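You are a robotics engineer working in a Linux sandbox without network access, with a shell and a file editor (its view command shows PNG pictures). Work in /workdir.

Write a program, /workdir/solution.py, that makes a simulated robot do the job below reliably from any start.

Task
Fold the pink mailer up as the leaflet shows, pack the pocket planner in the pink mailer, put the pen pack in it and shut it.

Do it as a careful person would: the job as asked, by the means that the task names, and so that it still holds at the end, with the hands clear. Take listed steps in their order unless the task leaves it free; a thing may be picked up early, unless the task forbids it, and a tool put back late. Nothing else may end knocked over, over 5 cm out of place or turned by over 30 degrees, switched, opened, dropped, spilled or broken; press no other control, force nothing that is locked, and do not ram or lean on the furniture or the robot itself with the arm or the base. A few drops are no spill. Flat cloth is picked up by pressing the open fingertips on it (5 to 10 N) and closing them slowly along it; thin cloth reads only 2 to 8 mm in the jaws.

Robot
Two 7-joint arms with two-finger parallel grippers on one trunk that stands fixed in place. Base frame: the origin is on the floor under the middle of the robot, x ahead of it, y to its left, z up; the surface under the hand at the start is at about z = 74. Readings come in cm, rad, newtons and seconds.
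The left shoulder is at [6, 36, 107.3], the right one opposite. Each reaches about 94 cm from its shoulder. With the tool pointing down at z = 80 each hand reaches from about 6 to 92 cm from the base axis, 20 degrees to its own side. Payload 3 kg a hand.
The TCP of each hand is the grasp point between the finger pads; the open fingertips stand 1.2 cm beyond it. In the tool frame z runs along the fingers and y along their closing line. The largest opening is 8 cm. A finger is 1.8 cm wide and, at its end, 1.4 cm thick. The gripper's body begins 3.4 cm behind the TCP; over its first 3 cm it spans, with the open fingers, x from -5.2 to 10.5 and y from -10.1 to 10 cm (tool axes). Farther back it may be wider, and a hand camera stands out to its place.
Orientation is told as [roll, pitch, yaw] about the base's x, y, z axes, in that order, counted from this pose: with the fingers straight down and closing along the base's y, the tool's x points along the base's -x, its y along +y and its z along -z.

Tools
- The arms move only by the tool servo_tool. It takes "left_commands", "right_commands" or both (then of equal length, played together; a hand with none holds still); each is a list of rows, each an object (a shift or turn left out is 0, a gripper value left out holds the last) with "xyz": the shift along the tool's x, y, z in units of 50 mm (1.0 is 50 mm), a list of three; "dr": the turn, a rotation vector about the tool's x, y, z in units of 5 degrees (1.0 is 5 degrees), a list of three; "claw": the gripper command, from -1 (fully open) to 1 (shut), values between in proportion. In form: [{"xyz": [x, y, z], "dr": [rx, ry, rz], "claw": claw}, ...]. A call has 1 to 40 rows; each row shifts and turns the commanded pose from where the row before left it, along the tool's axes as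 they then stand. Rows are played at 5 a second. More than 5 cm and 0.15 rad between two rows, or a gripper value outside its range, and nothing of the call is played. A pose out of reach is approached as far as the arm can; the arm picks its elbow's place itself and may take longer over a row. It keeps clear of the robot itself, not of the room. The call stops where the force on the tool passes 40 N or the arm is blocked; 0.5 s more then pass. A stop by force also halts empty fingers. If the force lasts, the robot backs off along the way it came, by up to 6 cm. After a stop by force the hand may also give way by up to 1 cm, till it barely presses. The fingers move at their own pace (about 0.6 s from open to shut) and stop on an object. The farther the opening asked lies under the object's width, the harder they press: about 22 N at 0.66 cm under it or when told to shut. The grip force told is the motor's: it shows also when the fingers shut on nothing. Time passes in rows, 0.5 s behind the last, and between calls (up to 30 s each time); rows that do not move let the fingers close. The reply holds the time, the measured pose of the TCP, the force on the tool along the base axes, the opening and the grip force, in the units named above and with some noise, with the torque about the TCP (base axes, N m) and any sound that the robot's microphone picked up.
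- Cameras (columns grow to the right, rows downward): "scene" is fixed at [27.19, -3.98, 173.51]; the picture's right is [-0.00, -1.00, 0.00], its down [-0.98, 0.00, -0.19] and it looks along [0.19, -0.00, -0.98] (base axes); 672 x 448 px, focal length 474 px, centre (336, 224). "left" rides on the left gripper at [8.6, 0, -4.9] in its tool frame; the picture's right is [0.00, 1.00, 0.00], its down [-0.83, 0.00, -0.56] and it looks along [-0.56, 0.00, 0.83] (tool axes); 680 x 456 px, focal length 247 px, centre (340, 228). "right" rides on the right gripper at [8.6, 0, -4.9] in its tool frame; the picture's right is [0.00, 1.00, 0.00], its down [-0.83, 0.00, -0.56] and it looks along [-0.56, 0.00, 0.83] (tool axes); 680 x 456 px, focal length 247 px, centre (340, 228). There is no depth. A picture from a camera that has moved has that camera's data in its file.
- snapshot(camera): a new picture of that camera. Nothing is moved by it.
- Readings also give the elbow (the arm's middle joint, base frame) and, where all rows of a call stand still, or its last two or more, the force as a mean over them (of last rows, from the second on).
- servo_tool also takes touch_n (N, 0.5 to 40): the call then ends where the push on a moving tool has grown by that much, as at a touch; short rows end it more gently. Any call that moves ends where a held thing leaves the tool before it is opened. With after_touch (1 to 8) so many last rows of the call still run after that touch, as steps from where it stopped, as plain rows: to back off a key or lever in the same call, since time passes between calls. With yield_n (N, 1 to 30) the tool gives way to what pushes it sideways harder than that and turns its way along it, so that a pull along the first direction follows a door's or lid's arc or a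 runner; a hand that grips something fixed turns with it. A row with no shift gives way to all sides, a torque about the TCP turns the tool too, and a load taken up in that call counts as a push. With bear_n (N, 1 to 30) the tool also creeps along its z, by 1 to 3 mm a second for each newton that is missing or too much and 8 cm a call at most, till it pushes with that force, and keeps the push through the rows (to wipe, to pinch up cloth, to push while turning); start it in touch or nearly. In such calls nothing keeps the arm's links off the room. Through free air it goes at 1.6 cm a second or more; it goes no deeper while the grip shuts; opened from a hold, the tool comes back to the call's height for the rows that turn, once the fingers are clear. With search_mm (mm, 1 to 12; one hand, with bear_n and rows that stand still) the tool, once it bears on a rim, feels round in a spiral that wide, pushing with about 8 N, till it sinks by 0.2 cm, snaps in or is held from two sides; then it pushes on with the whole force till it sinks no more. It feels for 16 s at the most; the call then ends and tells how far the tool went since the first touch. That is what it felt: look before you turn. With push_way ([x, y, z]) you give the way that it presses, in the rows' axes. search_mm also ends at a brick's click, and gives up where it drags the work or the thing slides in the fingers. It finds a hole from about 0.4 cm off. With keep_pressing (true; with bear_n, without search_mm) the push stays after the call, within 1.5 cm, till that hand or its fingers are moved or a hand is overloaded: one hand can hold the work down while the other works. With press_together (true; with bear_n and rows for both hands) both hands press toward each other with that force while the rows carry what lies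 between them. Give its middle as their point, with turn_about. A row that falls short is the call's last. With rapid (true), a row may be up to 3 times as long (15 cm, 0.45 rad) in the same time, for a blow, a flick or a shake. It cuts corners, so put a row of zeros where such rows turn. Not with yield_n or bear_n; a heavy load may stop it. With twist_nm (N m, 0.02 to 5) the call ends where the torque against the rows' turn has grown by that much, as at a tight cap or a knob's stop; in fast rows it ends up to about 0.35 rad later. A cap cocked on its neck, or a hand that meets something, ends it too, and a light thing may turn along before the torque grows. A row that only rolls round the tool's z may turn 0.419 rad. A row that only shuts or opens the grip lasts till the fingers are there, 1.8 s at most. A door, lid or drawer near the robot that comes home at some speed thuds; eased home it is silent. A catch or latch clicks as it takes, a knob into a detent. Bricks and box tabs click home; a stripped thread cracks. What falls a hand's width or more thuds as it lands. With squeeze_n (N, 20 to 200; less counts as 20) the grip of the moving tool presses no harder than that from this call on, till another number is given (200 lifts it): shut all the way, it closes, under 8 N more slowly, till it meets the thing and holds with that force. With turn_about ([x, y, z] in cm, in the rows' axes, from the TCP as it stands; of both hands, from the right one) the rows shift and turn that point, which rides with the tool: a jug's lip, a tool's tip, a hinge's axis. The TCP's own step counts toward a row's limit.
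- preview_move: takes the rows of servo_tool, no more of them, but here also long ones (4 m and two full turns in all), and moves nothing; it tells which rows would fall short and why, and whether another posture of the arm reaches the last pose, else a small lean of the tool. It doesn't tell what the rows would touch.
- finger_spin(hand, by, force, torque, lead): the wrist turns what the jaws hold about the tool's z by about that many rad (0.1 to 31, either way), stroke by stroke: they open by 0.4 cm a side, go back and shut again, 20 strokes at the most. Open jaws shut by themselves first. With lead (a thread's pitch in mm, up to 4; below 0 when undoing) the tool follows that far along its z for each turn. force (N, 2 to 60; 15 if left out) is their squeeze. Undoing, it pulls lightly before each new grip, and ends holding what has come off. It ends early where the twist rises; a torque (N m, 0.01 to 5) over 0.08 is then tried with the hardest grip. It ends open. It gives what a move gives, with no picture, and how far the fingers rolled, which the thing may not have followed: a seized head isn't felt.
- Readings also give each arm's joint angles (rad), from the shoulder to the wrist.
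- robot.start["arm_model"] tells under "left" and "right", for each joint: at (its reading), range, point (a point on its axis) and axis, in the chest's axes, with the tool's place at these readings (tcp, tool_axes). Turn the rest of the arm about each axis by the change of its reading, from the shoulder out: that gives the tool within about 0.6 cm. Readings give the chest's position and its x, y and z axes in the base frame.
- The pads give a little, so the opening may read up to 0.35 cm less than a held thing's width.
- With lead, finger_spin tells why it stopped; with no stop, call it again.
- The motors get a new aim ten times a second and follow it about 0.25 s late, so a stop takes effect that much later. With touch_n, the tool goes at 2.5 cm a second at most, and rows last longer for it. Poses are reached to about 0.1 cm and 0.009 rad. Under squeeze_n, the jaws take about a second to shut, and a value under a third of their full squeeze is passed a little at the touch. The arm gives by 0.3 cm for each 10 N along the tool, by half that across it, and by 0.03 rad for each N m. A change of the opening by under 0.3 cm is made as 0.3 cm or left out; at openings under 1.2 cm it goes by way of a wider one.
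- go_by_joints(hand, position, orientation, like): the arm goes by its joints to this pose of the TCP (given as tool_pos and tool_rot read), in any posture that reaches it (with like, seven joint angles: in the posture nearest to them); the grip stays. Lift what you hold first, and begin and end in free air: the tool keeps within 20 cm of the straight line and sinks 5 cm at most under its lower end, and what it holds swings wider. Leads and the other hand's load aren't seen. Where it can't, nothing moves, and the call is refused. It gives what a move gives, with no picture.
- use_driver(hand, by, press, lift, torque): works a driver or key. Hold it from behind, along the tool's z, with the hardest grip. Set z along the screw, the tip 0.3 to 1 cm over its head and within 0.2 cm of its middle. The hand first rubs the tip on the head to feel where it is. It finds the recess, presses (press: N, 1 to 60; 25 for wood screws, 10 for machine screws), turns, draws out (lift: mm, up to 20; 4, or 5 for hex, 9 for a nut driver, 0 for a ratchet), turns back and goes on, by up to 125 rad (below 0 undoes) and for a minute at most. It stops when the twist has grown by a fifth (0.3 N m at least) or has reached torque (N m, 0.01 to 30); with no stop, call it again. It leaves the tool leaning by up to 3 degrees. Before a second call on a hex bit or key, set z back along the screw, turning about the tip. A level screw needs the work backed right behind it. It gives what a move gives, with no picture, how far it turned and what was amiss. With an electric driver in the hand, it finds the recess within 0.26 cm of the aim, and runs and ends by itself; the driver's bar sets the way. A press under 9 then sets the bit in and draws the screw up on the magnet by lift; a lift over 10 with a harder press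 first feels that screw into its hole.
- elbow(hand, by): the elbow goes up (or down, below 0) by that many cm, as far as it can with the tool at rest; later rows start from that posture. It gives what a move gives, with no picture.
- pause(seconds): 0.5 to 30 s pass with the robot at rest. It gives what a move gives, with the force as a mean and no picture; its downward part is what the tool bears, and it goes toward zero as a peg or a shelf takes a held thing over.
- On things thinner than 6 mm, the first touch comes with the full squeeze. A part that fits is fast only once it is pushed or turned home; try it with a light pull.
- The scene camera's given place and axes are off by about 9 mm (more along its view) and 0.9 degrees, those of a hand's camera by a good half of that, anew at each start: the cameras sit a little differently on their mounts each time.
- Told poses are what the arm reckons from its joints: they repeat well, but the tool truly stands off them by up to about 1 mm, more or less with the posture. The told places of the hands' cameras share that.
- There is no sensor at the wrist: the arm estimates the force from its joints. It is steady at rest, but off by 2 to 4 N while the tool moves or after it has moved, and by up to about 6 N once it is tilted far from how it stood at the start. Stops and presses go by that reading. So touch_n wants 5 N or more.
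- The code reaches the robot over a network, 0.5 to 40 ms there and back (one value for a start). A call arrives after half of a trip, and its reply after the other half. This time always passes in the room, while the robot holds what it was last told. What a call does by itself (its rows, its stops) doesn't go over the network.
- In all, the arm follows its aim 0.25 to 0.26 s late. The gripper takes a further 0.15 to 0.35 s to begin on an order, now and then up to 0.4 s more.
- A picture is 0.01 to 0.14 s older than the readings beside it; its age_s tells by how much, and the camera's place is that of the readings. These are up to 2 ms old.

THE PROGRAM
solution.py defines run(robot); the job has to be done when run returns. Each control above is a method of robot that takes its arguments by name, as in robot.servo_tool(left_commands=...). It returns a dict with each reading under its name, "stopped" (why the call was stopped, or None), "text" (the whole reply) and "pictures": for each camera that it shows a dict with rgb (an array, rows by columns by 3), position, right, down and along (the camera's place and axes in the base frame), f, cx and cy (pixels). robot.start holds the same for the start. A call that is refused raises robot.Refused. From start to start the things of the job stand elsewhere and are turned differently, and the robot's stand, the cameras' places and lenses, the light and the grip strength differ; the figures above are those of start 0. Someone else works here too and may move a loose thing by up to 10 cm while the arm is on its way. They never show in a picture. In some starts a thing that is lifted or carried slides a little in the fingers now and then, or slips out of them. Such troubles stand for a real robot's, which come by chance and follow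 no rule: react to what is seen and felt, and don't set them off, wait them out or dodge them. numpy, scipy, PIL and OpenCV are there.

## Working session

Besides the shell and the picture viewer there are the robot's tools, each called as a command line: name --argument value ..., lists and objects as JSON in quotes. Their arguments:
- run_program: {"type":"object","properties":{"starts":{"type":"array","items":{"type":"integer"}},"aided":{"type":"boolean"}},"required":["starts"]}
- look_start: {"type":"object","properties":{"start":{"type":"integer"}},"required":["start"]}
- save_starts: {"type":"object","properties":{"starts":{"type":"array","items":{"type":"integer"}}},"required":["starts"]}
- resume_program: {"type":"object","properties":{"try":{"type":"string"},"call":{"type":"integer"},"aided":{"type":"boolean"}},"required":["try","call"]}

Start 0 reads:
time_s: 0.0
left_tool_pos: [57.36, 19.28, 104.86]
left_tool_rot: [0.0, 0.0, 0.0]
left_wrist_force: [0.0, 0.0, 0.0]
left_torque: [0.0, 0.0, 0.0]
left_finger_gap: 8.0
left_grip_force: 0.1
left_joint angles: [0.222, 0.002, 0.094, 2.128, 0.0, 1.014, 0.316]
left_elbow: [13.9, 33.41, 138.91]
right_tool_pos: [57.82, -27.45, 107.91]
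right_tool_rot: [0.0, 0.002, 0.002]
right_wrist_force: [0.0, 0.0, 0.0]
right_torque: [0.0, 0.0, 0.0]
right_finger_gap: 8.0
right_grip_force: 0.0
right_joint angles: [0.075, -0.072, 0.086, 2.131, 0.007, 1.084, 0.157]
right_elbow: [11.91, -34.8, 139.4]
chest position: [0.0, -0.01, 107.3]
chest axes: [[1.0, 0.0004, 0.0], [-0.0004, 1.0, 0.0], [0.0, 0.0, 1.0]]
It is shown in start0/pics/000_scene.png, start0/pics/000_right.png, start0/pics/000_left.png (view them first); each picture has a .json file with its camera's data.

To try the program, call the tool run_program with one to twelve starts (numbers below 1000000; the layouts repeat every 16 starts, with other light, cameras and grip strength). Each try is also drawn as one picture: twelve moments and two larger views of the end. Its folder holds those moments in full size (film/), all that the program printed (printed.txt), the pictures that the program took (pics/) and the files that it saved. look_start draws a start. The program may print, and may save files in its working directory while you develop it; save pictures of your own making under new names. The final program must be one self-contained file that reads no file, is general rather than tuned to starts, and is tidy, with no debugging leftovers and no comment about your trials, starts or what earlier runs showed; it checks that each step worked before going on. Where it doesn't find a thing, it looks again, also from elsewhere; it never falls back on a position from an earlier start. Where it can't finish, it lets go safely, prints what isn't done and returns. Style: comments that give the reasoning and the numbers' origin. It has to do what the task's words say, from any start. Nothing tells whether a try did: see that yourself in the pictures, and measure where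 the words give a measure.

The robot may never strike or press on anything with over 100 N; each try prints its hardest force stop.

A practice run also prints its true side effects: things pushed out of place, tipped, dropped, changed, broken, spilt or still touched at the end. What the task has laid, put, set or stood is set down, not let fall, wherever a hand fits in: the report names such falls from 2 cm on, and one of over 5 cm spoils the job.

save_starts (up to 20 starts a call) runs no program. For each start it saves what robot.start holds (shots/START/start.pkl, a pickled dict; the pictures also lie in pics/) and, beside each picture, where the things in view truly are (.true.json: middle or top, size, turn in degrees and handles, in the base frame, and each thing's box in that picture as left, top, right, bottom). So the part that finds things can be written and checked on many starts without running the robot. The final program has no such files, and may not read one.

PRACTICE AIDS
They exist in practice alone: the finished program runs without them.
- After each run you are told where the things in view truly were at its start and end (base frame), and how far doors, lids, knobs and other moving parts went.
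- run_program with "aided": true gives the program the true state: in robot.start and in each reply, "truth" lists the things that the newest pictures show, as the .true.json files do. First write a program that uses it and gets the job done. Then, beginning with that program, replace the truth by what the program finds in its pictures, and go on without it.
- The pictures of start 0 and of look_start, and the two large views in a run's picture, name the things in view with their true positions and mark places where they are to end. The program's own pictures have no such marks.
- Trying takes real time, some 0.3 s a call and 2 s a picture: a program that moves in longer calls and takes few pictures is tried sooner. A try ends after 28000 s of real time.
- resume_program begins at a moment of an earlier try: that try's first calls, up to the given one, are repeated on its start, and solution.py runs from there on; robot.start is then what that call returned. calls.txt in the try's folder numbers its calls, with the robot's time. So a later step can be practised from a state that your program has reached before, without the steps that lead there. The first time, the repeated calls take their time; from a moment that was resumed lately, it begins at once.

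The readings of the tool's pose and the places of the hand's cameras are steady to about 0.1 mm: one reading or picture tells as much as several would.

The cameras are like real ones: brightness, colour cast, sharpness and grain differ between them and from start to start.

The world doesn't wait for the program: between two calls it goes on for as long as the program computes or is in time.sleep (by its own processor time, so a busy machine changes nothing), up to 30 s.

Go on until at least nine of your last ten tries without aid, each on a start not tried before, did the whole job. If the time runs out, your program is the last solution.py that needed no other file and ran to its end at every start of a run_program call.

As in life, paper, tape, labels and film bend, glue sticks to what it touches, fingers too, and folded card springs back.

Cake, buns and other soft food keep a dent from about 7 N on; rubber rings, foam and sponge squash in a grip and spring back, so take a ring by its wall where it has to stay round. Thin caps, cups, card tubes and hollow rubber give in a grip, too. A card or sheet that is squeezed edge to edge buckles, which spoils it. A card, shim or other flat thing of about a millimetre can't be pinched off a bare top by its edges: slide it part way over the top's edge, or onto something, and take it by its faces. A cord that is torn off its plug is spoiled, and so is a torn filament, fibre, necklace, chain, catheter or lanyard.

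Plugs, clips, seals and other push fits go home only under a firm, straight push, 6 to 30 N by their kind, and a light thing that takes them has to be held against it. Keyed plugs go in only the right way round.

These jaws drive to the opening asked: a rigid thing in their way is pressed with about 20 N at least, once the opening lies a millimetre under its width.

```bash
cd /workdir; ls -laR . | head -50; cat start0/pics/*.json; nproc; free -g; python3 -V
```

```text
.:
total 16
drwxr-xr-x  4 agent agent 4096 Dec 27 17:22 .
drwxr-xr-x 22 root  root  4096 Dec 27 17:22 ..
drwxr-xr-x  2 agent agent 4096 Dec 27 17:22 pics
drwxr-xr-x  3 agent agent 4096 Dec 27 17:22 start0

./pics:
total 8
drwxr-xr-x 2 agent agent 4096 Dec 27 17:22 .
drwxr-xr-x 4 agent agent 4096 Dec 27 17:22 ..

./start0:
total 12
drwxr-xr-x 3 agent agent 4096 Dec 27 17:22 .
drwxr-xr-x 4 agent agent 4096 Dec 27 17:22 ..
drwxr-xr-x 2 agent agent 4096 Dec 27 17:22 pics

./start0/pics:
total 1164
drwxr-xr-x 2 agent agent   4096 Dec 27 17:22 .
drwxr-xr-x 3 agent agent   4096 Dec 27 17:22 ..
-rw-r--r-- 1 agent agent    190 Jan  1  1970 000_left.json
-rw-r--r-- 1 agent agent 372497 Jan  1  1970 000_left.png
-rw-r--r-- 1 agent agent    195 Jan  1  1970 000_right.json
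-rw-r--r-- 1 agent agent 360664 Jan  1  1970 000_right.png
-rw-r--r-- 1 agent agent    193 Jan  1  1970 000_scene.json
-rw-r--r-- 1 agent agent 433592 Jan  1  1970 000_scene.png
{"position": [48.71, 19.21, 109.77], "right": [-0.001, 1.0, -0.0007], "down": [0.8265, 0.0012, 0.5629], "along": [0.5629, -0.0, -0.8265], "f": 246.8, "cx": 340.0, "cy": 228.0, "age_s": 0.04}{"position": [49.31, -27.28, 112.72], "right": [-0.0023, 1.0, -0.0011], "down": [0.8273, 0.0025, 0.5617], "along": [0.5617, 0.0005, -0.8274], "f": 246.8, "cx": 340.0, "cy": 228.0, "age_s": 0.045}{"position": [27.19, -3.98, 173.51], "right": [-0.0035, -1.0, 0.0], "down": [-0.9824, 0.0035, -0.1866], "along": [0.1866, -0.0007, -0.9824], "f": 474.5, "cx": 336.0, "cy": 224.0, "age_s": 0.05}2
               total        used        free      shared  buff/cache   available
Mem:               3           0           3           0           0           3
Swap:              0           0           0
Python 3.13.15
```

View /workdir/start0/pics/000_scene.png

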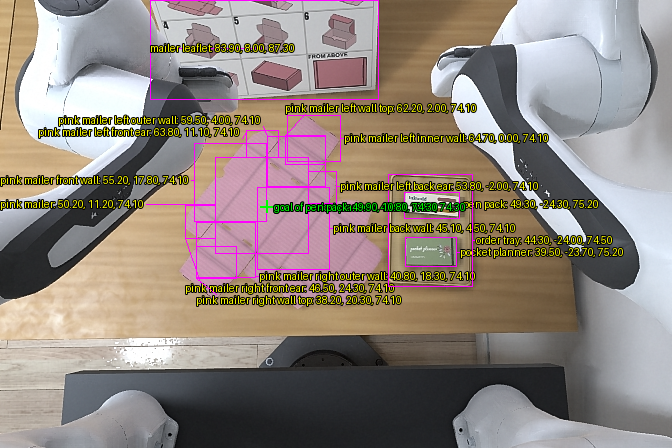

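View /workdir/start0/pics/000_right.png

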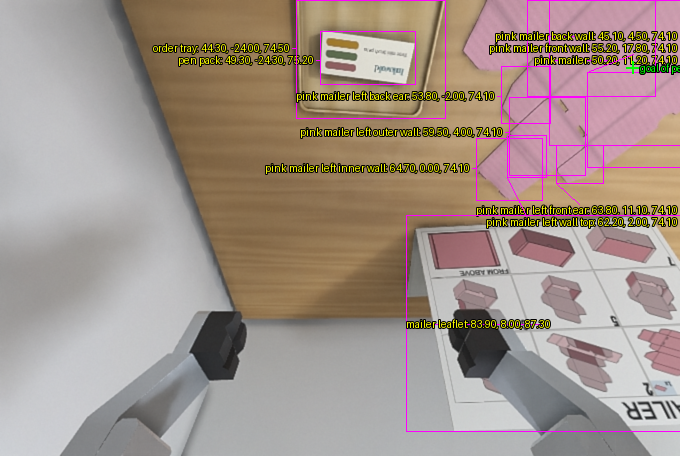

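View /workdir/start0/pics/000_left.png

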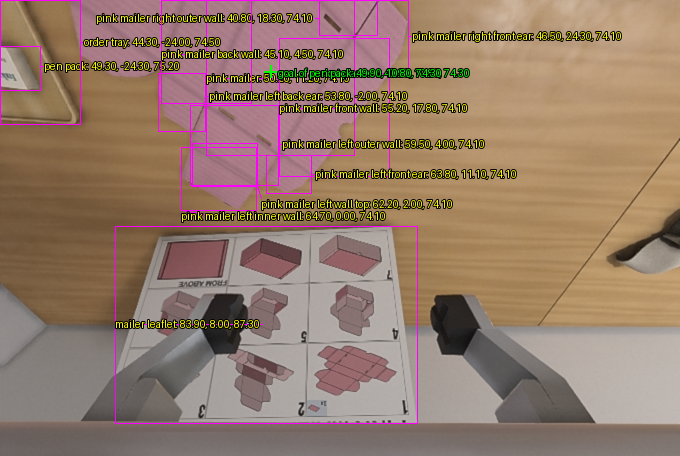

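save_starts --starts '[0,1,2,3,4,5,6,7,8,9,10,11,12,13,14,15]'

```text
shots/0: start.pkl, pics/000_scene.true.json, pics/000_right.true.json, pics/000_left.true.json
shots/1: start.pkl, pics/000_scene.true.json, pics/000_right.true.json, pics/000_left.true.json
shots/2: start.pkl, pics/000_scene.true.json, pics/000_right.true.json, pics/000_left.true.json
shots/3: start.pkl, pics/000_scene.true.json, pics/000_right.true.json, pics/000_left.true.json
shots/4: start.pkl, pics/000_scene.true.json, pics/000_right.true.json, pics/000_left.true.json
shots/5: start.pkl, pics/000_scene.true.json, pics/000_right.true.json, pics/000_left.true.json
shots/6: start.pkl, pics/000_scene.true.json, pics/000_right.true.json, pics/000_left.true.json
shots/7: start.pkl, pics/000_scene.true.json, pics/000_right.true.json, pics/000_left.true.json
shots/8: start.pkl, pics/000_scene.true.json, pics/000_right.true.json, pics/000_left.true.json
shots/9: start.pkl, pics/000_scene.true.json, pics/000_right.true.json, pics/000_left.true.json
shots/10: start.pkl, pics/000_scene.true.json, pics/000_right.true.json, pics/000_left.true.json
shots/11: start.pkl, pics/000_scene.true.json, pics/000_right.true.json, pics/000_left.true.json
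shots/12: start.pkl, pics/000_scene.true.json, pics/000_right.true.json, pics/000_left.true.json
shots/13: start.pkl, pics/000_scene.true.json, pics/000_right.true.json, pics/000_left.true.json
shots/14: start.pkl, pics/000_scene.true.json, pics/000_right.true.json, pics/000_left.true.json
shots/15: start.pkl, pics/000_scene.true.json, pics/000_right.true.json, pics/000_left.true.json
```

```bash
cd /workdir; ls -R shots/0; cat shots/0/pics/000_scene.true.json; python3 -c "
import pickle
d=pickle.load(open('shots/0/start.pkl','rb'))
for k,v in d.items():
    if k=='pictures':
        for c,p in v.items(): print(c,{a:(b if a!='rgb' else b.shape) for a,b in p.items()})
    else: print(k,repr(v))
"; pip list 2>/dev/null
```

```text
shots/0:
pics
start.pkl

shots/0/pics:
000_left.json
000_left.png
000_left.true.json
000_right.json
000_right.png
000_right.true.json
000_scene.json
000_scene.png
000_scene.true.json
{"time_s": 0.0, "things": [{"name": "pink mailer", "centre": [50.2, 11.2, 74.1], "size": [17.6, 10.8, 0.3], "yaw": 143.0, "tilt": 0, "foot_top_z": [74.0, 74.3], "box": [215, 157, 308, 253]}, {"name": "pocket planner", "centre": [39.5, -23.7, 75.2], "size": [10.0, 5.6, 1.7], "yaw": -91.0, "tilt": 0, "foot_top_z": [74.4, 76.1], "box": [405, 237, 456, 266]}, {"name": "pink mailer inside", "top": [49.9, 10.8, 74.3], "size": [13.2, 8.1], "yaw": 143.0}, {"name": "pen pack", "centre": [49.3, -24.3, 75.2], "size": [11.0, 4.2, 1.7], "yaw": -96.0, "tilt": 0, "foot_top_z": [74.4, 76.1], "box": [404, 192, 459, 218]}, {"name": "pink mailer front wall", "centre": [55.2, 17.8, 74.1], "moves": "turns", "axis": [0.79, -0.61, 0.0], "pivot": [53.4, 15.4, 74.1], "now": 0.0, "shut_open": [90.0, 0.0], "box": [194, 143, 266, 221]}, {"name": "pink mailer left front ear", "centre": [63.8,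 11.1, 74.1], "handles": [[65.0, 9.7, 74.1]], "moves": "turns", "axis": [-0.61, -0.79, 0.0], "pivot": [62.0, 12.7, 74.1], "now": -0.0, "shut_open": [90.0, 0.0], "box": [246, 130, 278, 157]}, {"name": "pink mailer right front ear", "centre": [46.5, 24.3, 74.1], "handles": [[44.8, 25.1, 74.1]], "moves": "turns", "axis": [0.61, 0.79, 0.0], "pivot": [48.5, 23.0, 74.1], "now": -0.0, "shut_open": [90.0, 0.0], "box": [185, 205, 215, 238]}, {"name": "pink mailer left outer wall", "centre": [59.5, 4.0, 74.1], "moves": "turns", "axis": [-0.61, -0.79, 0.0], "pivot": [57.2, 5.8, 74.1], "now": -0.0, "shut_open": [90.0, 0.0], "box": [267, 136, 325, 186]}, {"name": "pink mailer right outer wall", "centre": [40.8, 18.3, 74.1], "moves": "turns", "axis": [0.61, 0.79, 0.0], "pivot": [43.2, 16.5, 74.1], "now": -0.0, "shut_open": [90.0, 0.0], "box": [196, 222, 255, 277]}, {"name": "pink mailer left wall top", "centre": [62.2, 2.0, 74.1], "moves": "turns", "axis": [-0.61, -0.79, 0.0], "pivot": [61.9, 2.2, 74.1], "now": 0.0, "shut_open": [90.0, 0.0], "box": [285, 135, 325, 164]}, {"name": "mailer leaflet", "centre": [83.9, 8.0, 87.3], "size": [42.0, 19.3, 26.5], "yaw": -87.0, "tilt": 0, "foot_top_z": [74.0, 100.5], "box": [150, 0, 378, 99]}, {"name": "pink mailer right wall top", "centre": [38.2, 20.3, 74.1], "moves": "turns", "axis": [0.61, 0.79, 0.0], "pivot": [38.5, 20.1, 74.1], "now": 0.0, "shut_open": [90.0, 0.0], "box": [196, 246, 236, 278]}, {"name": "pink mailer back wall", "centre": [45.1, 4.5, 74.1], "moves": "turns", "axis": [-0.79, 0.61, 0.0], "pivot": [46.9, 6.9, 74.1], "now": -0.0, "shut_open": [90.0, 0.0], "box": [257, 187, 329, 269]}, {"name": "order tray", "centre": [44.3, -24.0, 74.5], "size": [17.0, 23.0, 1.0], "yaw": -93.0, "tilt": 0, "foot_top_z": [74.0, 75.0], "box": [388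, 174, 472, 286]}, {"name": "pink mailer left inner wall", "centre": [64.7, 0.0, 74.1], "handles": [[66.4, -1.3, 74.1]], "moves": "turns", "axis": [-0.61, -0.79, 0.0], "pivot": [62.4, 1.8, 74.1], "now": 0.0, "shut_open": [90.0, 0.0], "box": [287, 115, 340, 161]}, {"name": "pink mailer left back ear", "centre": [53.8, -2.0, 74.1], "handles": [[55.5, -2.8, 74.1]], "moves": "turns", "axis": [-0.61, -0.79, 0.0], "pivot": [51.8, -0.7, 74.1], "now": 0.0, "shut_open": [90.0, 0.0], "box": [308, 171, 336, 203]}]}stopped None
text 'time_s: 0.0\nleft_tool_pos: [57.36, 19.28, 104.86]\nleft_tool_rot: [0.0, 0.0, 0.0]\nleft_wrist_force: [0.0, 0.0, 0.0]\nleft_torque: [0.0, 0.0, 0.0]\nleft_finger_gap: 8.0\nleft_grip_force: 0.1\nleft_joint angles: [0.222, 0.002, 0.094, 2.128, 0.0, 1.014, 0.316]\nleft_elbow: [13.9, 33.41, 138.91]\nright_tool_pos: [57.82, -27.45, 107.91]\nright_tool_rot: [0.0, 0.002, 0.002]\nright_wrist_force: [0.0, 0.0, 0.0]\nright_torque: [0.0, 0.0, 0.0]\nright_finger_gap: 8.0\nright_grip_force: 0.0\nright_joint angles: [0.075, -0.072, 0.086, 2.131, 0.007, 1.084, 0.157]\nright_elbow: [11.91, -34.8, 139.4]\nchest position: [0.0, -0.01, 107.3]\nchest axes: [[1.0, 0.0004, 0.0], [-0.0004, 1.0, 0.0], [0.0, 0.0, 1.0]]'
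time_s 0.0
left_tool_pos [57.36, 19.28, 104.86]
left_tool_rot [0.0, 0.0, 0.0]
left_wrist_force [0.0, 0.0, 0.0]
left_torque [0.0, 0.0, 0.0]
left_finger_gap 8.0
left_grip_force 0.1
left_joint angles [0.222, 0.002, 0.094, 2.128, 0.0, 1.014, 0.316]
left_elbow [13.9, 33.41, 138.91]
right_tool_pos [57.82, -27.45, 107.91]
right_tool_rot [0.0, 0.002, 0.002]
right_wrist_force [0.0, 0.0, 0.0]
right_torque [0.0, 0.0, 0.0]
right_finger_gap 8.0
right_grip_force 0.0
right_joint angles [0.075, -0.072, 0.086, 2.131, 0.007, 1.084, 0.157]
right_elbow [11.91, -34.8, 139.4]
chest position [0.0, -0.01, 107.3]
chest axes [[1.0, 0.0004, 0.0], [-0.0004, 1.0, 0.0], [0.0, 0.0, 1.0]]
scene {'position': array([ 27.19,  -3.98, 173.51]), 'right': array([-0.0035, -1.    ,  0.    ]), 'down': array([-0.9824,  0.0035, -0.1866]), 'along': array([ 1.866e-01, -7.000e-04, -9.824e-01]), 'f': 474.5, 'cx': 336.0, 'cy': 224.0, 'age_s': 0.05, 'rgb': (448, 672, 3)}
right {'position': array([ 49.31, -27.28, 112.72]), 'right': array([-0.0023,  1.    , -0.0011]), 'down': array([0.8273, 0.0025, 0.5617]), 'along': array([ 5.617e-01,  5.000e-04, -8.274e-01]), 'f': 246.8, 'cx': 340.0, 'cy': 228.0, 'age_s': 0.045, 'rgb': (456, 680, 3)}
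left {'position': array([ 48.71,  19.21, 109.77]), 'right': array([-1.e-03,  1.e+00, -7.e-04]), 'down': array([0.8265, 0.0012, 0.5629]), 'along': array([ 0.5629, -0.    , -0.8265]), 'f': 246.8, 'cx': 340.0, 'cy': 228.0, 'age_s': 0.04, 'rgb': (456, 680, 3)}
arm_model {'left': {'at': [0.22113, 0.00105, 0.09425, 2.12756, -0.00052, 1.01316, 0.31538], 'range': [[-2.86234, 2.86234], [-1.72788, 1.72788], [-2.86234, 2.86234], [0.10472, 3.03687], [-2.86234, 2.86234], [-0.57596, 3.12414], [-3.64774, 2.07694]], 'point': [[6.0, 36.0, 0.0], [6.0, 36.0, 0.0], [6.03, 35.99, 31.6], [13.88, 33.43, 31.59], [49.0, 21.98, 18.26], [49.0, 21.98, 18.26], [57.37, 19.25, 7.56]], 'axis': [[0.0, 0.0, -1.0], [0.2193, 0.9757, 0.0], [-0.001, 0.0002, -1.0], [0.3101, 0.9507, -0.0001], [-0.8066, 0.2631, 0.5294], [0.3104, 0.9506, 0.0004], [0.0001, -0.0004, 1.0]], 'slides': [False, False, False, False, False, False, False], 'tcp': [57.36, 19.26, -2.44], 'tool_axes': [[-1.0, 0.0001, 0.0001], [0.0001, 1.0, 0.0004], [-0.0001, 0.0004, -1.0]]}, 'right': {'at': [0.07522, -0.07156, 0.08622, 2.13175, 0.00716, 1.08298, 0.15708], 'range': [[-2.86234, 2.86234], [-1.72788, 1.72788], [-2.86234, 2.86234], [0.10472, 3.03687], [-2.86234, 2.86234], [-0.57596, 3.12414], [-3.64774, 2.07694]], 'point': [[6.0, -36.0, 0.0], [6.0, -36.0, 0.0], [3.75, -36.17, 31.52], [11.87, -34.84, 32.11], [49.16, -28.84, 21.33], [49.16, -28.84, 21.33], [57.83, -27.46, 10.61]], 'axis': [[0.0, 0.0, 1.0], [-0.0752, 0.9972, 0.0], [-0.0712, -0.0054, 0.9974], [-0.1606, 0.987, -0.0062], [0.8715, 0.1389, -0.4703], [-0.1573, 0.9875, 0.0001], [-0.0018, -0.0002, -1.0]], 'slides': [False, False, False, False, False, False, False], 'tcp': [57.81, -27.46, 0.61], 'tool_axes': [[-1.0, -0.0009, 0.0018], [-0.0009, 1.0, -0.0002], [-0.0018, -0.0002, -1.0]]}}
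```

```bash
cd /workdir; mkdir -p v; cat > v/mont.py <<'E'
import pickle,cv2,numpy as np
ims=[pickle.load(open(f'shots/{i}/start.pkl','rb'))['scene']['rgb'] for i in range(16)]
for k in range(2):
    rows=[np.hstack(ims[8*k+2*r:8*k+2*r+2]) for r in range(4)]
    cv2.imwrite(f'v/m{k}.png',np.vstack(rows)[...,::-1])
E
python3 v/mont.py; python3 -c "import numpy,scipy,cv2,PIL;print(numpy.__version__,scipy.__version__,cv2.__version__)"; python3 -c "import matplotlib"; python3 -c "import mujoco"
```

```text
2.3.5 1.16.1 4.12.0Traceback (most recent call last):
  File "/workdir/v/mont.py", line 2, in <module>
    ims=[pickle.load(open(f'shots/{i}/start.pkl','rb'))['scene']['rgb'] for i in range(16)]
         ~~~~~~~~~~~~~~~~~~~~~~~~~~~~~~~~~~~~~~~~~~~~~~^^^^^^^^^
KeyError: 'scene'
Traceback (most recent call last):
  File "<string>", line 1, in <module>
    import matplotlib
ModuleNotFoundError: No module named 'matplotlib'
```

View /workdir/v/m0.png

```text
The path /workdir/v/m0.png does not exist. Please provide a valid path.
```

View /workdir/v/m1.png

```text
The path /workdir/v/m1.png does not exist. Please provide a valid path.
```

```bash
cd /workdir; sed -i "s/\['scene'\]/['pictures']['scene']/" v/mont.py; python3 v/mont.py
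```

```text
(no output)
```

View /workdir/v/m0.png

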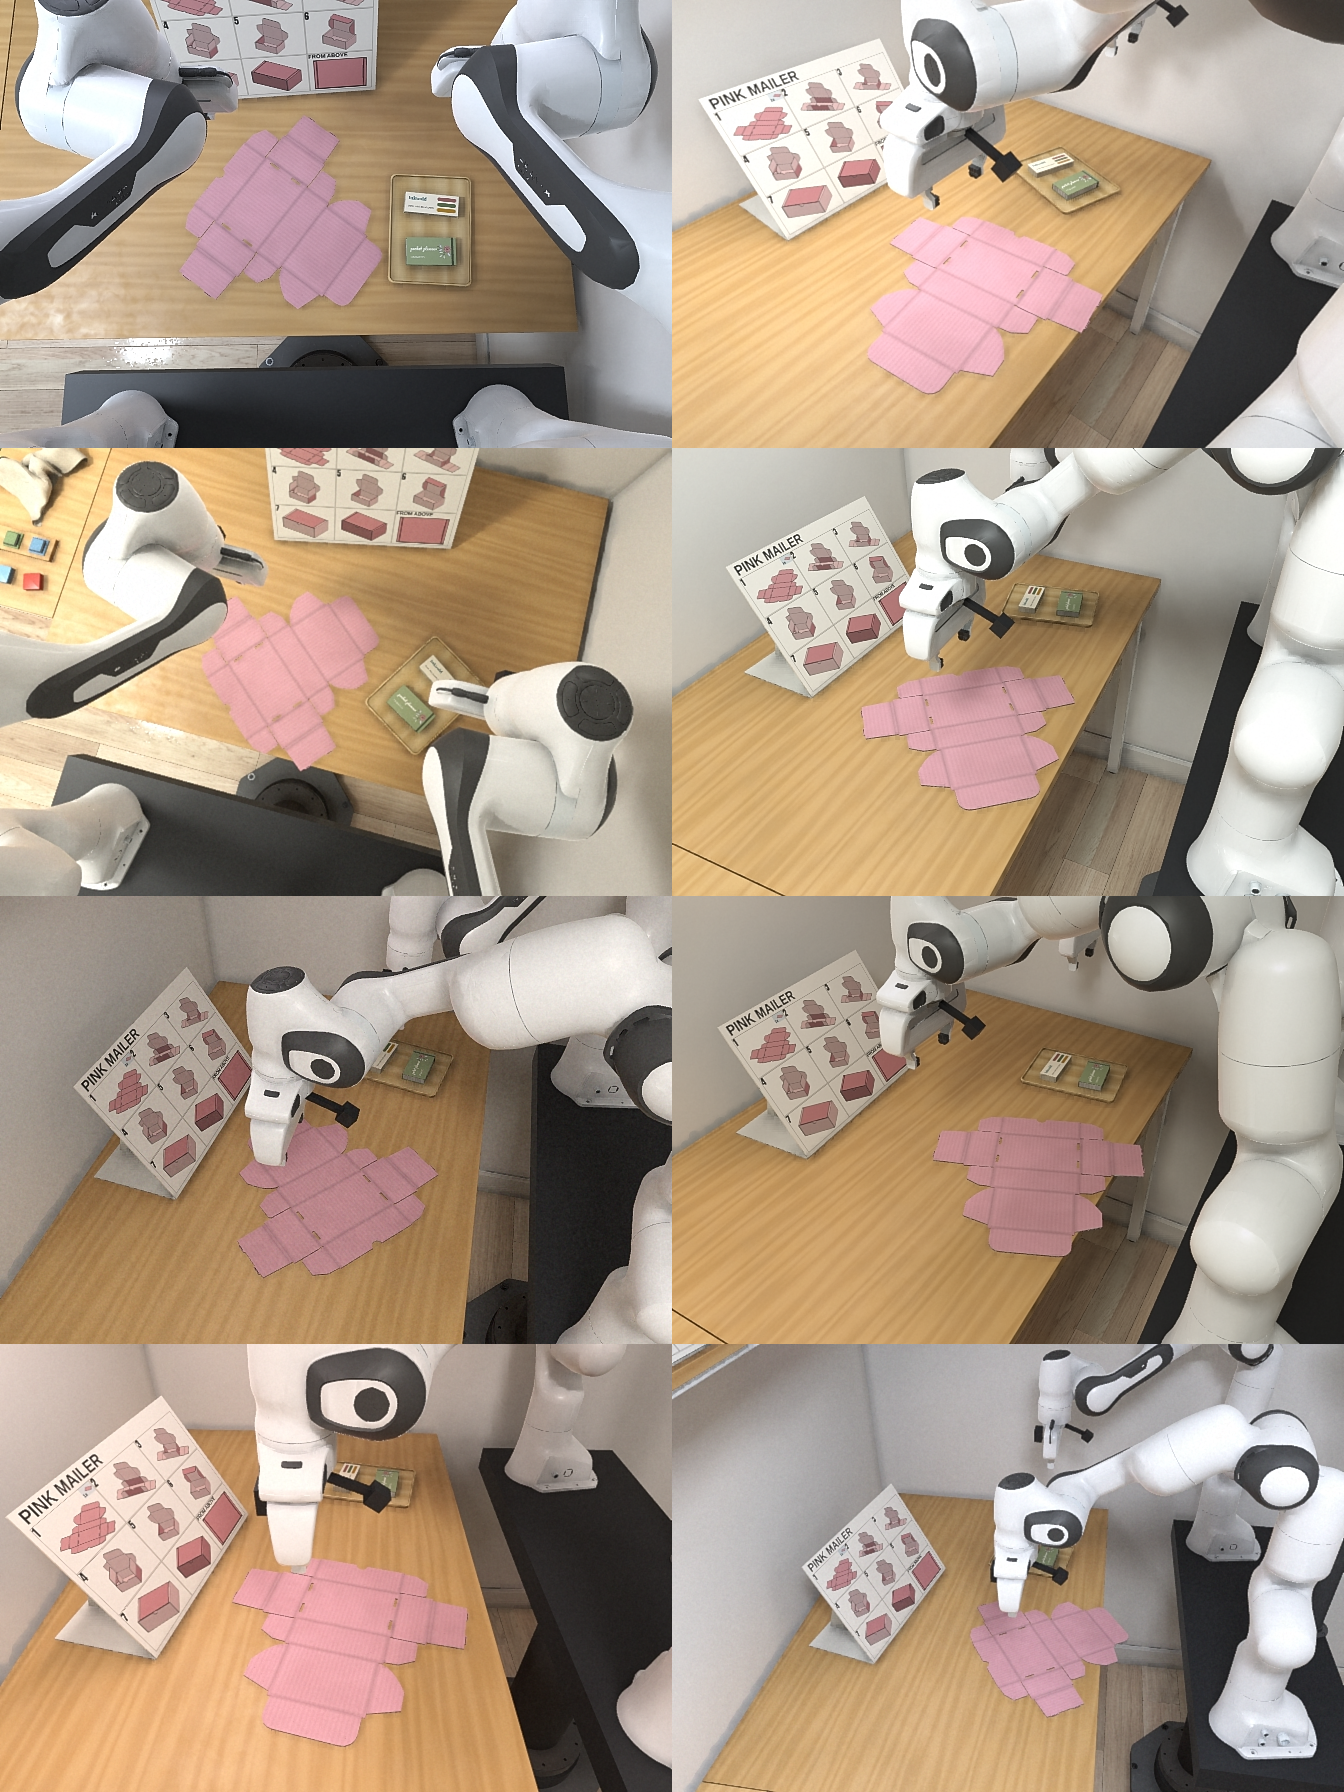

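View /workdir/v/m1.png

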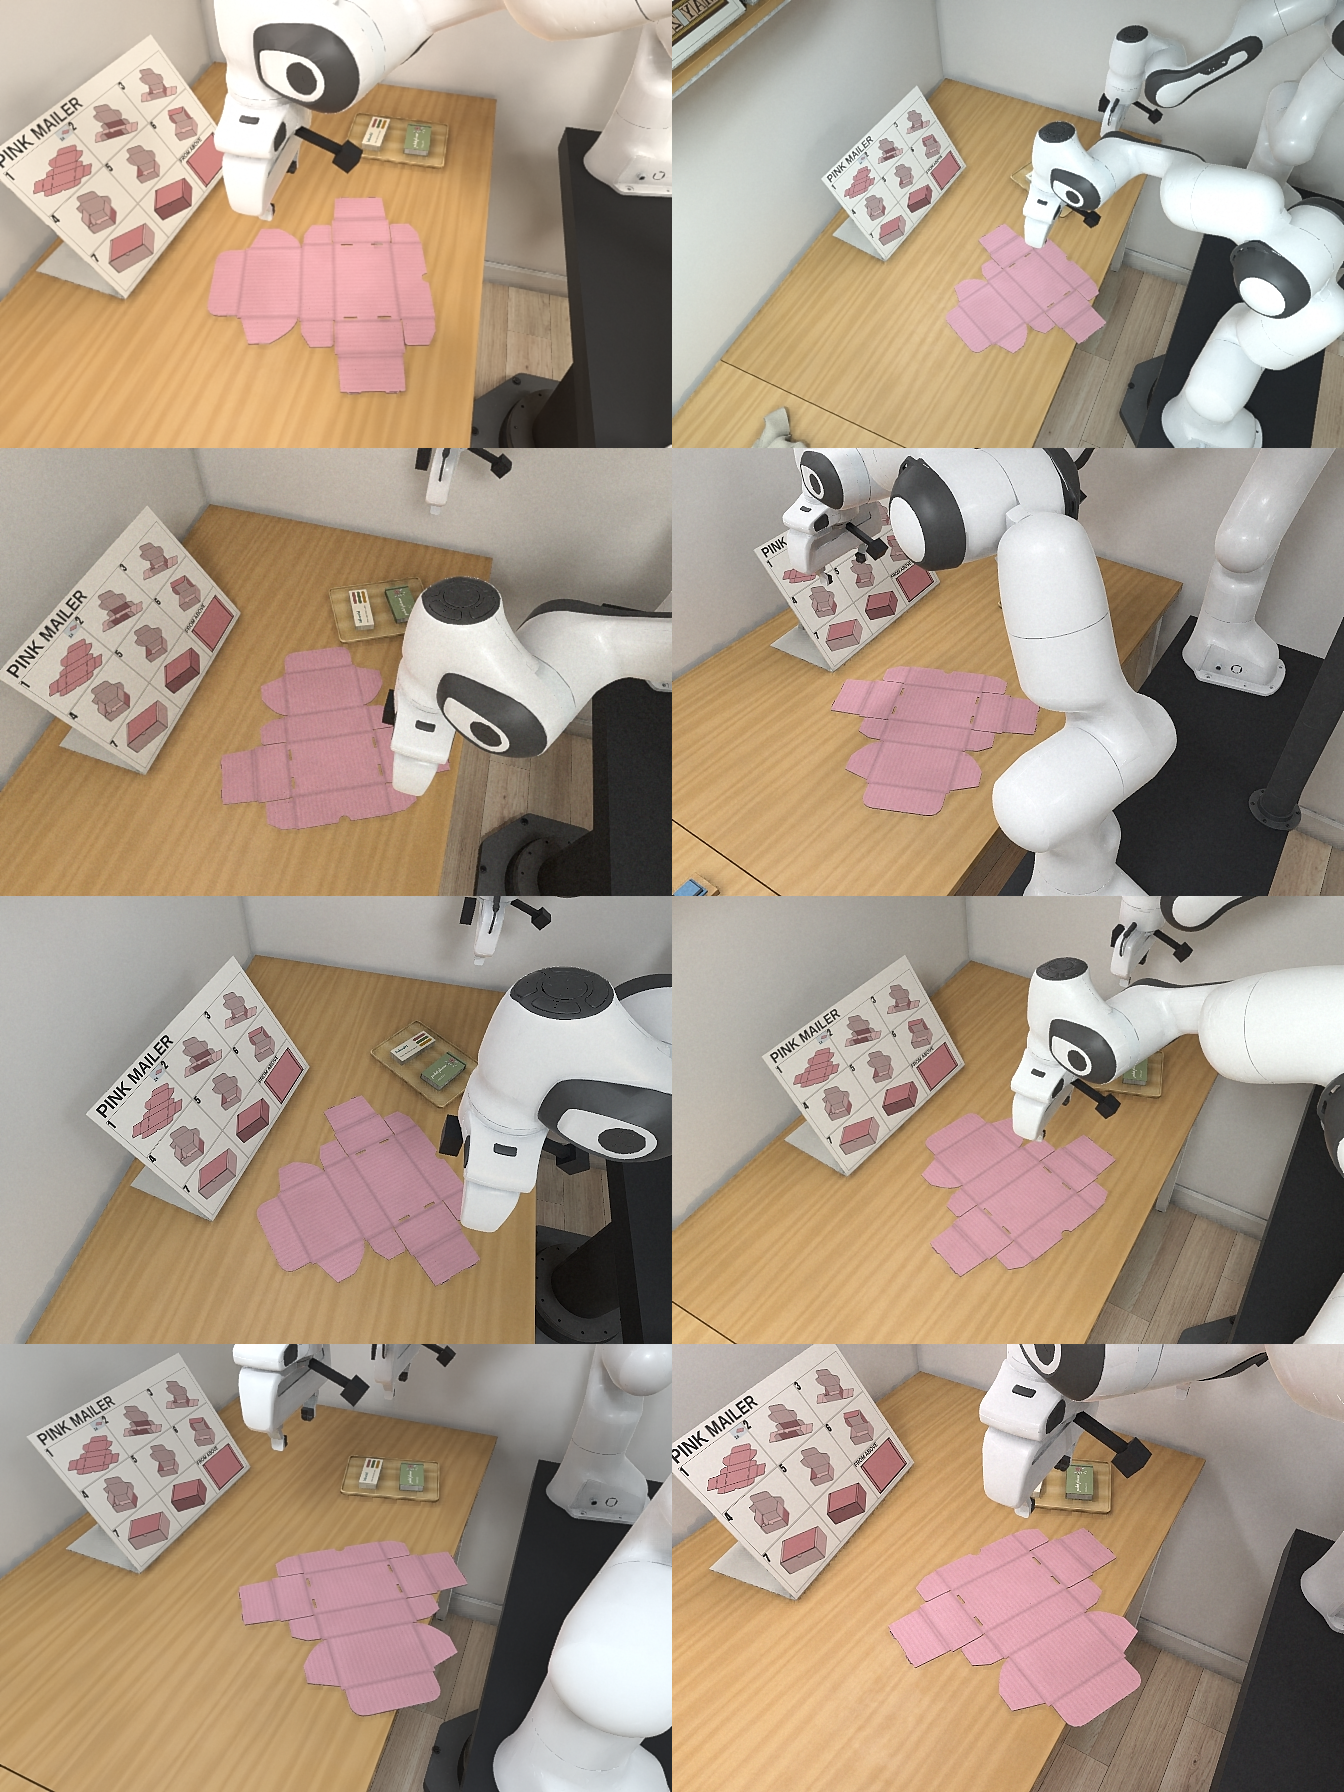

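```bash
cd /workdir; cat > v/tab.py <<'E'
import json,pickle,numpy as np
names={}
for i in range(16):
    T={}
    for c in ('scene','left','right'):
        for t in json.load(open(f'shots/{i}/pics/000_{c}.true.json'))['things']: T[t['name']]=t
    d=pickle.load(open(f'shots/{i}/start.pkl','rb'))
    print(i,'L',d['left_tool_pos'],'R',d['right_tool_pos'],'chest',d['chest position'],d['arm_model']['left']['point'][0],'cam',d['pictures']['scene']['position'],d['pictures']['scene']['f'],d['pictures']['left']['f'])
    for n in ('pink mailer','pocket planner','pen pack','order tray','mailer leaflet'):
        if n in T: print('    ',n,T[n]['centre'],T[n]['size'],T[n]['yaw'],T[n]['foot_top_z'])
    m=T['pink mailer']; a=np.radians(m['yaw']); R=np.array([[np.cos(a),np.sin(a),0],[-np.sin(a),np.cos(a),0],[0,0,1]])
    for n,t in T.items():
        if 'pivot' in t:
            names.setdefault(n,[]).append(np.r_[R@(np.array(t['centre'])-m['centre']),R@(np.array(t['pivot'])-m['centre']),R@np.array(t['axis']),t['shut_open'],R@(np.array(t['handles'][0])-m['centre']) if 'handles' in t else [0,0,0]])
        elif n not in ('pink mailer','pocket planner','pen pack','order tray','mailer leaflet','pink mailer inside'): print('   other',t)
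np.set_printoptions(precision=2,suppress=True,linewidth=200)
for n,v in names.items(): print(n,len(v),np.mean(v,0),np.std(v,0).max())
E
python3 v/tab.py
```

```text
0 L [57.36, 19.28, 104.86] R [57.82, -27.45, 107.91] chest [0.0, -0.01, 107.3] [6.0, 36.0, 0.0] cam [ 27.19  -3.98 173.51] 474.5 246.8
     pink mailer [50.2, 11.2, 74.1] [17.6, 10.8, 0.3] 143.0 [74.0, 74.3]
     pocket planner [39.5, -23.7, 75.2] [10.0, 5.6, 1.7] -91.0 [74.4, 76.1]
     pen pack [49.3, -24.3, 75.2] [11.0, 4.2, 1.7] -96.0 [74.4, 76.1]
     order tray [44.3, -24.0, 74.5] [17.0, 23.0, 1.0] -93.0 [74.0, 75.0]
     mailer leaflet [83.9, 8.0, 87.3] [42.0, 19.3, 26.5] -87.0 [74.0, 100.5]
1 L [52.72, 17.01, 99.93] R [51.32, -30.79, 107.25] chest [-0.01, 0.0, 107.29] [6.0, 36.0, 0.0] cam [ 15.17  56.78 138.8 ] 461.9 246.8
     pink mailer [54.0, 7.7, 74.1] [17.6, 10.8, 0.3] 6.0 [74.0, 74.3]
     pocket planner [54.4, -24.8, 75.2] [10.0, 5.6, 1.7] -108.0 [74.4, 76.1]
     pen pack [63.6, -28.1, 75.2] [11.0, 4.2, 1.7] -113.0 [74.4, 76.1]
2 L [58.95, 19.74, 100.38] R [46.41, -29.69, 107.43] chest [-0.0, 0.02, 107.3] [6.0, 36.0, 0.0] cam [ 38.5   -8.22 174.9 ] 440.2 246.8
     pink mailer [44.0, 10.1, 74.1] [17.6, 10.8, 0.3] -131.0 [74.0, 74.3]
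     pocket planner [46.1, -23.1, 75.2] [10.0, 5.6, 1.7] -120.0 [74.4, 76.1]
     pen pack [54.4, -28.3, 75.2] [11.0, 4.2, 1.7] -125.0 [74.4, 76.1]
     order tray [50.2, -25.6, 74.5] [17.0, 23.0, 1.0] -122.0 [74.0, 75.0]
3 L [56.66, 30.94, 97.64] R [64.46, -20.23, 97.43] chest [0.01, -0.01, 107.3] [6.0, 36.0, 0.0] cam [ 13.69 104.47 154.46] 615.4 246.8
     pink mailer [60.9, 18.0, 74.1] [17.6, 10.8, 0.3] 40.0 [74.0, 74.3]
     pocket planner [55.7, -27.4, 75.2] [10.0, 5.6, 1.7] -76.0 [74.4, 76.1]
     pen pack [65.3, -25.4, 75.2] [11.0, 4.2, 1.7] -81.0 [74.4, 76.1]
     order tray [60.4, -26.4, 74.5] [17.0, 23.0, 1.0] -78.0 [74.0, 75.0]
4 L [60.33, 24.38, 103.14] R [48.91, -21.06, 97.94] chest [0.01, -0.02, 107.29] [6.0, 36.0, 0.0] cam [ 37.59  87.69 172.49] 615.4 246.8
     pink mailer [53.8, 14.5, 74.1] [17.6, 10.8, 0.3] -131.0 [74.0, 74.3]
     pocket planner [44.9, -30.8, 75.2] [10.0, 5.6, 1.7] -99.0 [74.4, 76.1]
     pen pack [54.5, -32.6, 75.2] [11.0, 4.2, 1.7] -104.0 [74.4, 76.1]
     order tray [49.6, -31.6, 74.5] [17.0, 23.0, 1.0] -101.0 [74.0, 75.0]
5 L [64.78, 19.65, 101.4] R [59.28, -34.2, 100.08] chest [0.0, -0.01, 107.28] [6.0, 36.0, 0.0] cam [  8.98  94.68 156.41] 615.4 246.8
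     pink mailer [49.0, 5.9, 74.1] [17.6, 10.8, 0.3] 23.0 [74.0, 74.3]
     pocket planner [49.8, -25.6, 75.2] [10.0, 5.6, 1.7] -81.0 [74.4, 76.1]
     pen pack [59.5, -24.3, 75.2] [11.0, 4.2, 1.7] -86.0 [74.4, 76.1]
     order tray [54.6, -25.0, 74.5] [17.0, 23.0, 1.0] -83.0 [74.0, 75.0]
     mailer leaflet [99.5, 10.8, 87.3] [42.0, 19.3, 26.5] -86.0 [74.0, 100.5]
6 L [59.92, 25.95, 99.83] R [49.89, -24.23, 100.04] chest [0.0, 0.01, 107.31] [6.0, 36.0, 0.0] cam [ 54.38  74.58 138.93] 478.3 246.8
     pink mailer [53.4, 13.2, 74.1] [17.6, 10.8, 0.3] -13.0 [74.0, 74.3]
     pocket planner [44.6, -28.0, 75.2] [10.0, 5.6, 1.7] -99.0 [74.4, 76.1]
     pen pack [54.2, -29.9, 75.2] [11.0, 4.2, 1.7] -104.0 [74.4, 76.1]
     order tray [49.3, -28.9, 74.5] [17.0, 23.0, 1.0] -101.0 [74.0, 75.0]
7 L [57.95, 31.34, 100.82] R [55.84, -24.37, 106.93] chest [-0.01, 0.0, 107.28] [6.0, 36.0, 0.0] cam [ 42.51 131.72 184.36] 615.4 246.8
     pink mailer [56.9, 20.5, 74.1] [17.6, 10.8, 0.3] 123.0 [74.0, 74.3]
     pocket planner [55.8, -19.8, 75.2] [10.0, 5.6, 1.7] -97.0 [74.4, 76.1]
     pen pack [65.5, -21.3, 75.2] [11.0, 4.2, 1.7] -102.0 [74.4, 76.1]
     order tray [60.6, -20.5, 74.5] [17.0, 23.0, 1.0] -99.0 [74.0, 75.0]
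8 L [64.14, 17.8, 101.32] R [60.33, -31.71, 101.42] chest [0.0, 0.01, 107.29] [6.0, 36.0, 0.0] cam [ 43.89  64.08 145.35] 502.7 246.8
     pink mailer [53.4, 9.1, 74.1] [17.6, 10.8, 0.3] -74.0 [74.0, 74.3]
     pocket planner [50.3, -33.4, 75.2] [10.0, 5.6, 1.7] -86.0 [74.4, 76.1]
     pen pack [60.1, -33.1, 75.2] [11.0, 4.2, 1.7] -91.0 [74.4, 76.1]
     order tray [55.1, -33.3, 74.5] [17.0, 23.0, 1.0] -88.0 [74.0, 75.0]
9 L [49.79, 19.94, 107.75] R [47.0, -20.74, 104.06] chest [-0.01, 0.02, 107.28] [6.0, 36.0, 0.0] cam [ 22.33  98.93 214.85] 615.4 246.8
     pink mailer [53.9, 13.7, 74.1] [17.6, 10.8, 0.3] -27.0 [74.0, 74.3]
     pocket planner [58.6, -18.9, 75.2] [10.0, 5.6, 1.7] -111.0 [74.4, 76.1]
     pen pack [67.6, -22.6, 75.2] [11.0, 4.2, 1.7] -116.0 [74.4, 76.1]
     order tray [63.0, -20.7, 74.5] [17.0, 23.0, 1.0] -113.0 [74.0, 75.0]
10 L [52.49, 10.66, 97.56] R [58.47, -36.99, 104.28] chest [-0.0, 0.0, 107.31] [6.0, 36.0, 0.0] cam [ 54.75  42.97 157.84] 468.5 246.8
     pink mailer [65.7, 7.9, 74.1] [17.6, 10.8, 0.3] -154.0 [74.0, 74.3]
     pocket planner [62.0, -34.5, 75.2] [10.0, 5.6, 1.7] -61.0 [74.4, 76.1]
     pen pack [70.8, -30.0, 75.2] [11.0, 4.2, 1.7] -66.0 [74.4, 76.1]
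     order tray [66.3, -32.3, 74.5] [17.0, 23.0, 1.0] -63.0 [74.0, 75.0]
11 L [67.59, 13.12, 102.96] R [50.15, -29.6, 100.1] chest [-0.02, -0.01, 107.29] [6.0, 36.0, 0.0] cam [-10.91  82.03 163.76] 615.4 246.8
     pink mailer [50.1, 11.0, 74.1] [17.6, 10.8, 0.3] 23.0 [74.0, 74.3]
     pocket planner [41.3, -29.7, 75.2] [10.0, 5.6, 1.7] -106.0 [74.4, 76.1]
     pen pack [50.7, -32.7, 75.2] [11.0, 4.2, 1.7] -111.0 [74.4, 76.1]
     order tray [45.9, -31.1, 74.5] [17.0, 23.0, 1.0] -108.0 [74.0, 75.0]
     mailer leaflet [86.1, -5.7, 87.3] [42.0, 19.3, 26.5] -87.0 [74.0, 100.5]
12 L [50.35, 22.36, 103.59] R [52.64, -32.0, 100.44] chest [-0.0, -0.01, 107.31] [6.0, 36.0, 0.0] cam [ 59.3   53.75 155.47] 453.9 246.8
     pink mailer [60.4, 10.0, 74.1] [17.6, 10.8, 0.3] -47.0 [74.0, 74.3]
     pocket planner [54.1, -19.7, 75.2] [10.0, 5.6, 1.7] -122.0 [74.4, 76.1]
     pen pack [62.2, -25.2, 75.2] [11.0, 4.2, 1.7] -127.0 [74.4, 76.1]
     order tray [58.1, -22.4, 74.5] [17.0, 23.0, 1.0] -124.0 [74.0, 75.0]
13 L [55.82, 18.55, 102.78] R [59.32, -26.06, 104.49] chest [0.01, 0.01, 107.29] [6.0, 36.0, 0.0] cam [ 27.22  83.48 177.34] 615.4 246.8
     pink mailer [60.6, 17.1, 74.1] [17.6, 10.8, 0.3] -110.0 [74.0, 74.3]
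     pocket planner [56.0, -29.6, 75.2] [10.0, 5.6, 1.7] -71.0 [74.4, 76.1]
     pen pack [65.3, -26.7, 75.2] [11.0, 4.2, 1.7] -76.0 [74.4, 76.1]
     order tray [60.6, -28.2, 74.5] [17.0, 23.0, 1.0] -73.0 [74.0, 75.0]
14 L [51.86, 15.44, 107.26] R [47.83, -22.48, 99.45] chest [-0.0, 0.0, 107.29] [6.0, 36.0, 0.0] cam [ 20.8   74.62 141.33] 499.1 246.8
     pink mailer [43.6, 11.6, 74.1] [17.6, 10.8, 0.3] 36.0 [74.0, 74.3]
     pocket planner [43.8, -27.5, 75.2] [10.0, 5.6, 1.7] -74.0 [74.4, 76.1]
     pen pack [53.3, -25.2, 75.2] [11.0, 4.2, 1.7] -79.0 [74.4, 76.1]
     order tray [48.4, -26.4, 74.5] [17.0, 23.0, 1.0] -76.0 [74.0, 75.0]
15 L [48.52, 1.35, 108.09] R [42.96, -42.19, 101.99] chest [0.0, -0.01, 107.3] [6.0, 36.0, 0.0] cam [ 28.52  45.25 146.5 ] 525.7 246.8
     pink mailer [57.6, -7.0, 74.1] [17.6, 10.8, 0.3] 64.0 [74.0, 74.3]
     pocket planner [59.1, -39.6, 75.2] [10.0, 5.6, 1.7] -66.0 [74.4, 76.1]
     pen pack [68.1, -35.9, 75.2] [11.0, 4.2, 1.7] -71.0 [74.4, 76.1]
     order tray [63.5, -37.8, 74.5] [17.0, 23.0, 1.0] -68.0 [74.0, 75.0]
pink mailer front wall 12 [-0.01 -8.29  0.    0.   -5.38  0.   -1.    0.    0.   90.    0.    0.    0.    0.  ] 0.05557038121378674
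pink mailer left front ear 10 [-10.85  -8.18   0.    -8.5   -8.4    0.     0.     1.     0.    90.     0.   -12.71  -7.8    0.  ] 0.07089374600731933
pink mailer right front ear 8 [10.87 -8.2   0.    8.5  -8.41  0.   -0.   -1.    0.   90.    0.   12.69 -7.81  0.  ] 0.1035772798560511
pink mailer left outer wall 13 [-11.79   0.04   0.    -8.82   0.03   0.     0.     1.     0.    90.     0.     0.     0.     0.  ] 0.07764510115113682
pink mailer right outer wall 13 [11.81  0.04  0.    8.83  0.03  0.    0.   -1.    0.   90.    0.    0.    0.    0.  ] 0.06597230356092249
pink mailer left wall top 9 [-15.08   0.03   0.   -14.72   0.03   0.     0.     1.     0.    90.     0.     0.     0.     0.  ] 0.09117702474562374
pink mailer right wall top 11 [15.09  0.02  0.   14.74  0.03  0.   -0.   -1.    0.   90.    0.    0.    0.    0.  ] 0.09575517400318215
pink mailer back wall 16 [ 0.02  8.39  0.    0.01  5.41  0.    1.   -0.    0.   90.    0.    0.    0.    0.  ] 0.055347093928475
pink mailer left inner wall 7 [-18.3    0.06   0.   -15.4    0.06   0.     0.     1.     0.    90.     0.   -20.44   0.09   0.  ] 0.11450152378783333
pink mailer left back ear 12 [-10.85   8.25   0.    -8.47   8.45   0.     0.     1.     0.    90.     0.   -12.66   7.84   0.  ] 0.08251941954372437
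pink mailer lid 12 [ 0.02 16.56  0.    0.02 11.31  0.    1.   -0.    0.   90.    0.    0.    0.    0.  ] 0.08897691300406059
pink mailer right back ear 15 [10.87  8.21  0.    8.5   8.45  0.   -0.   -1.    0.   90.    0.   12.7   7.83  0.  ] 0.09088764155564187
pink mailer left lid wing 9 [ -9.79  16.62   0.    -7.65  16.4    0.     0.     1.     0.    90.     0.   -11.84  17.72   0.  ] 0.09741707479672805
pink mailer right lid wing 11 [ 9.86 16.59  0.    7.7  16.41  0.   -0.   -1.    0.   90.    0.   11.92 17.69  0.  ] 0.10693323299821303
pink mailer tuck flap 7 [ 0.03 24.36  0.    0.02 21.77  0.    1.    0.    0.   90.    0.    0.04 26.18  0.  ] 0.15830625823393965
pink mailer right inner wall 9 [18.31  0.01  0.   15.41  0.03  0.   -0.   -1.    0.   90.    0.   20.45  0.02  0.  ] 0.09507431725461077
```

```bash
cd /workdir; cat > lib0.py <<'E'
import numpy as np, cv2, pickle
from scipy.spatial.transform import Rotation as Rot, Slerp
np.set_printoptions(precision=2, suppress=True, linewidth=200)
R0 = np.diag([-1., 1., -1.])
def rpy2R(r): return Rot.from_euler('xyz', r).as_matrix() @ R0
def R2rpy(R): return Rot.from_matrix(R @ R0).as_euler('xyz')
def Rx(d): return Rot.from_euler('x', d, degrees=True).as_matrix()
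def Ry(d): return Rot.from_euler('y', d, degrees=True).as_matrix()
def Rz(d): return Rot.from_euler('z', d, degrees=True).as_matrix()
CAM = np.array([8.6, 0, -4.9])
class Bot:
    def __init__(s, robot):
        s.r = robot; s.last = robot.start
    def pose(s, h):
        return np.array(s.last[h + '_tool_pos'], float), rpy2R(s.last[h + '_tool_rot'])
    def rows(s, h, wps, step=4.0, turn=0.13):
        p, R = s.pose(h); out = []
        for (q, Q, c) in wps:
            q = np.array(q, float)
            rv = Rot.from_matrix(R.T @ Q).as_rotvec()
            n = max(1, int(np.ceil(max(np.linalg.norm(q - p) / step, np.linalg.norm(rv) / turn))))
            d = (q - p) / n
            for i in range(n):
                row = {'xyz': list(R.T @ d / 5), 'dr': list(np.degrees(rv / n) / 5)}
                if c is not None: row['claw'] = c
                out.append(row)
                R = R @ Rot.from_rotvec(rv / n).as_matrix()
            p = q
        return out
    def go(s, h, wps, step=4.0, turn=0.13, **kw):
        rows = s.rows(h, wps, step, turn)
        for i in range(0, len(rows), 40):
            s.last = s.r.servo_tool(**{h + '_commands': rows[i:i + 40]}, **kw)
            if s.last['stopped']: break
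        p, R = s.pose(h)
        print(h, 'to', np.array(wps[-1][0]), 'at', p, 'F', s.last[h + '_wrist_force'], 'gap', s.last[h + '_finger_gap'], s.last['stopped'], 't', s.last['time_s'])
        return s.last
    def snap(s, c, name=None):
        r = s.r.snapshot(camera=c)
        p = r['pictures'][c]
        if name: pickle.dump(p, open(name + '.pkl', 'wb'))
        return p
E
cat > e1.py <<'E'
def run(robot):
    b = Bot(robot)
    r = b.go('right', [([45, -40, 110], R0, -1)])
    print(r['text']); print(r.keys(), r['pictures'].keys())
    Q = Ry(-26) @ R0
    for i, (cy, cz) in enumerate([(8, 95), (20, 102), (8, 102), (-3, 102), (20, 93), (8, 93), (-3, 93)]):
        d = 24 if i == 0 else 15
        face = np.array([74.3 + (cz - 81.5) * 0.577, cy, cz - 7.5])
        cam = face - d * np.array([0.866, 0, -0.5])
        b.go('left', [(cam - Q @ CAM, Q, -1)])
        b.snap('left', 'leaf%d' % i)
    Q = Ry(34) @ R0
    for i, c in enumerate([(50, 10, 110), (48, 8, 100), (55, 8, 92), (45, 15, 92), (40, -2, 92)]):
        b.go('left', [(np.array(c) - Q @ CAM, Q, -1)])
        b.snap('left', 'top%d' % i)
    b.snap('scene')
E
cat lib0.py e1.py > solution.py
```

```text
(no output)
```

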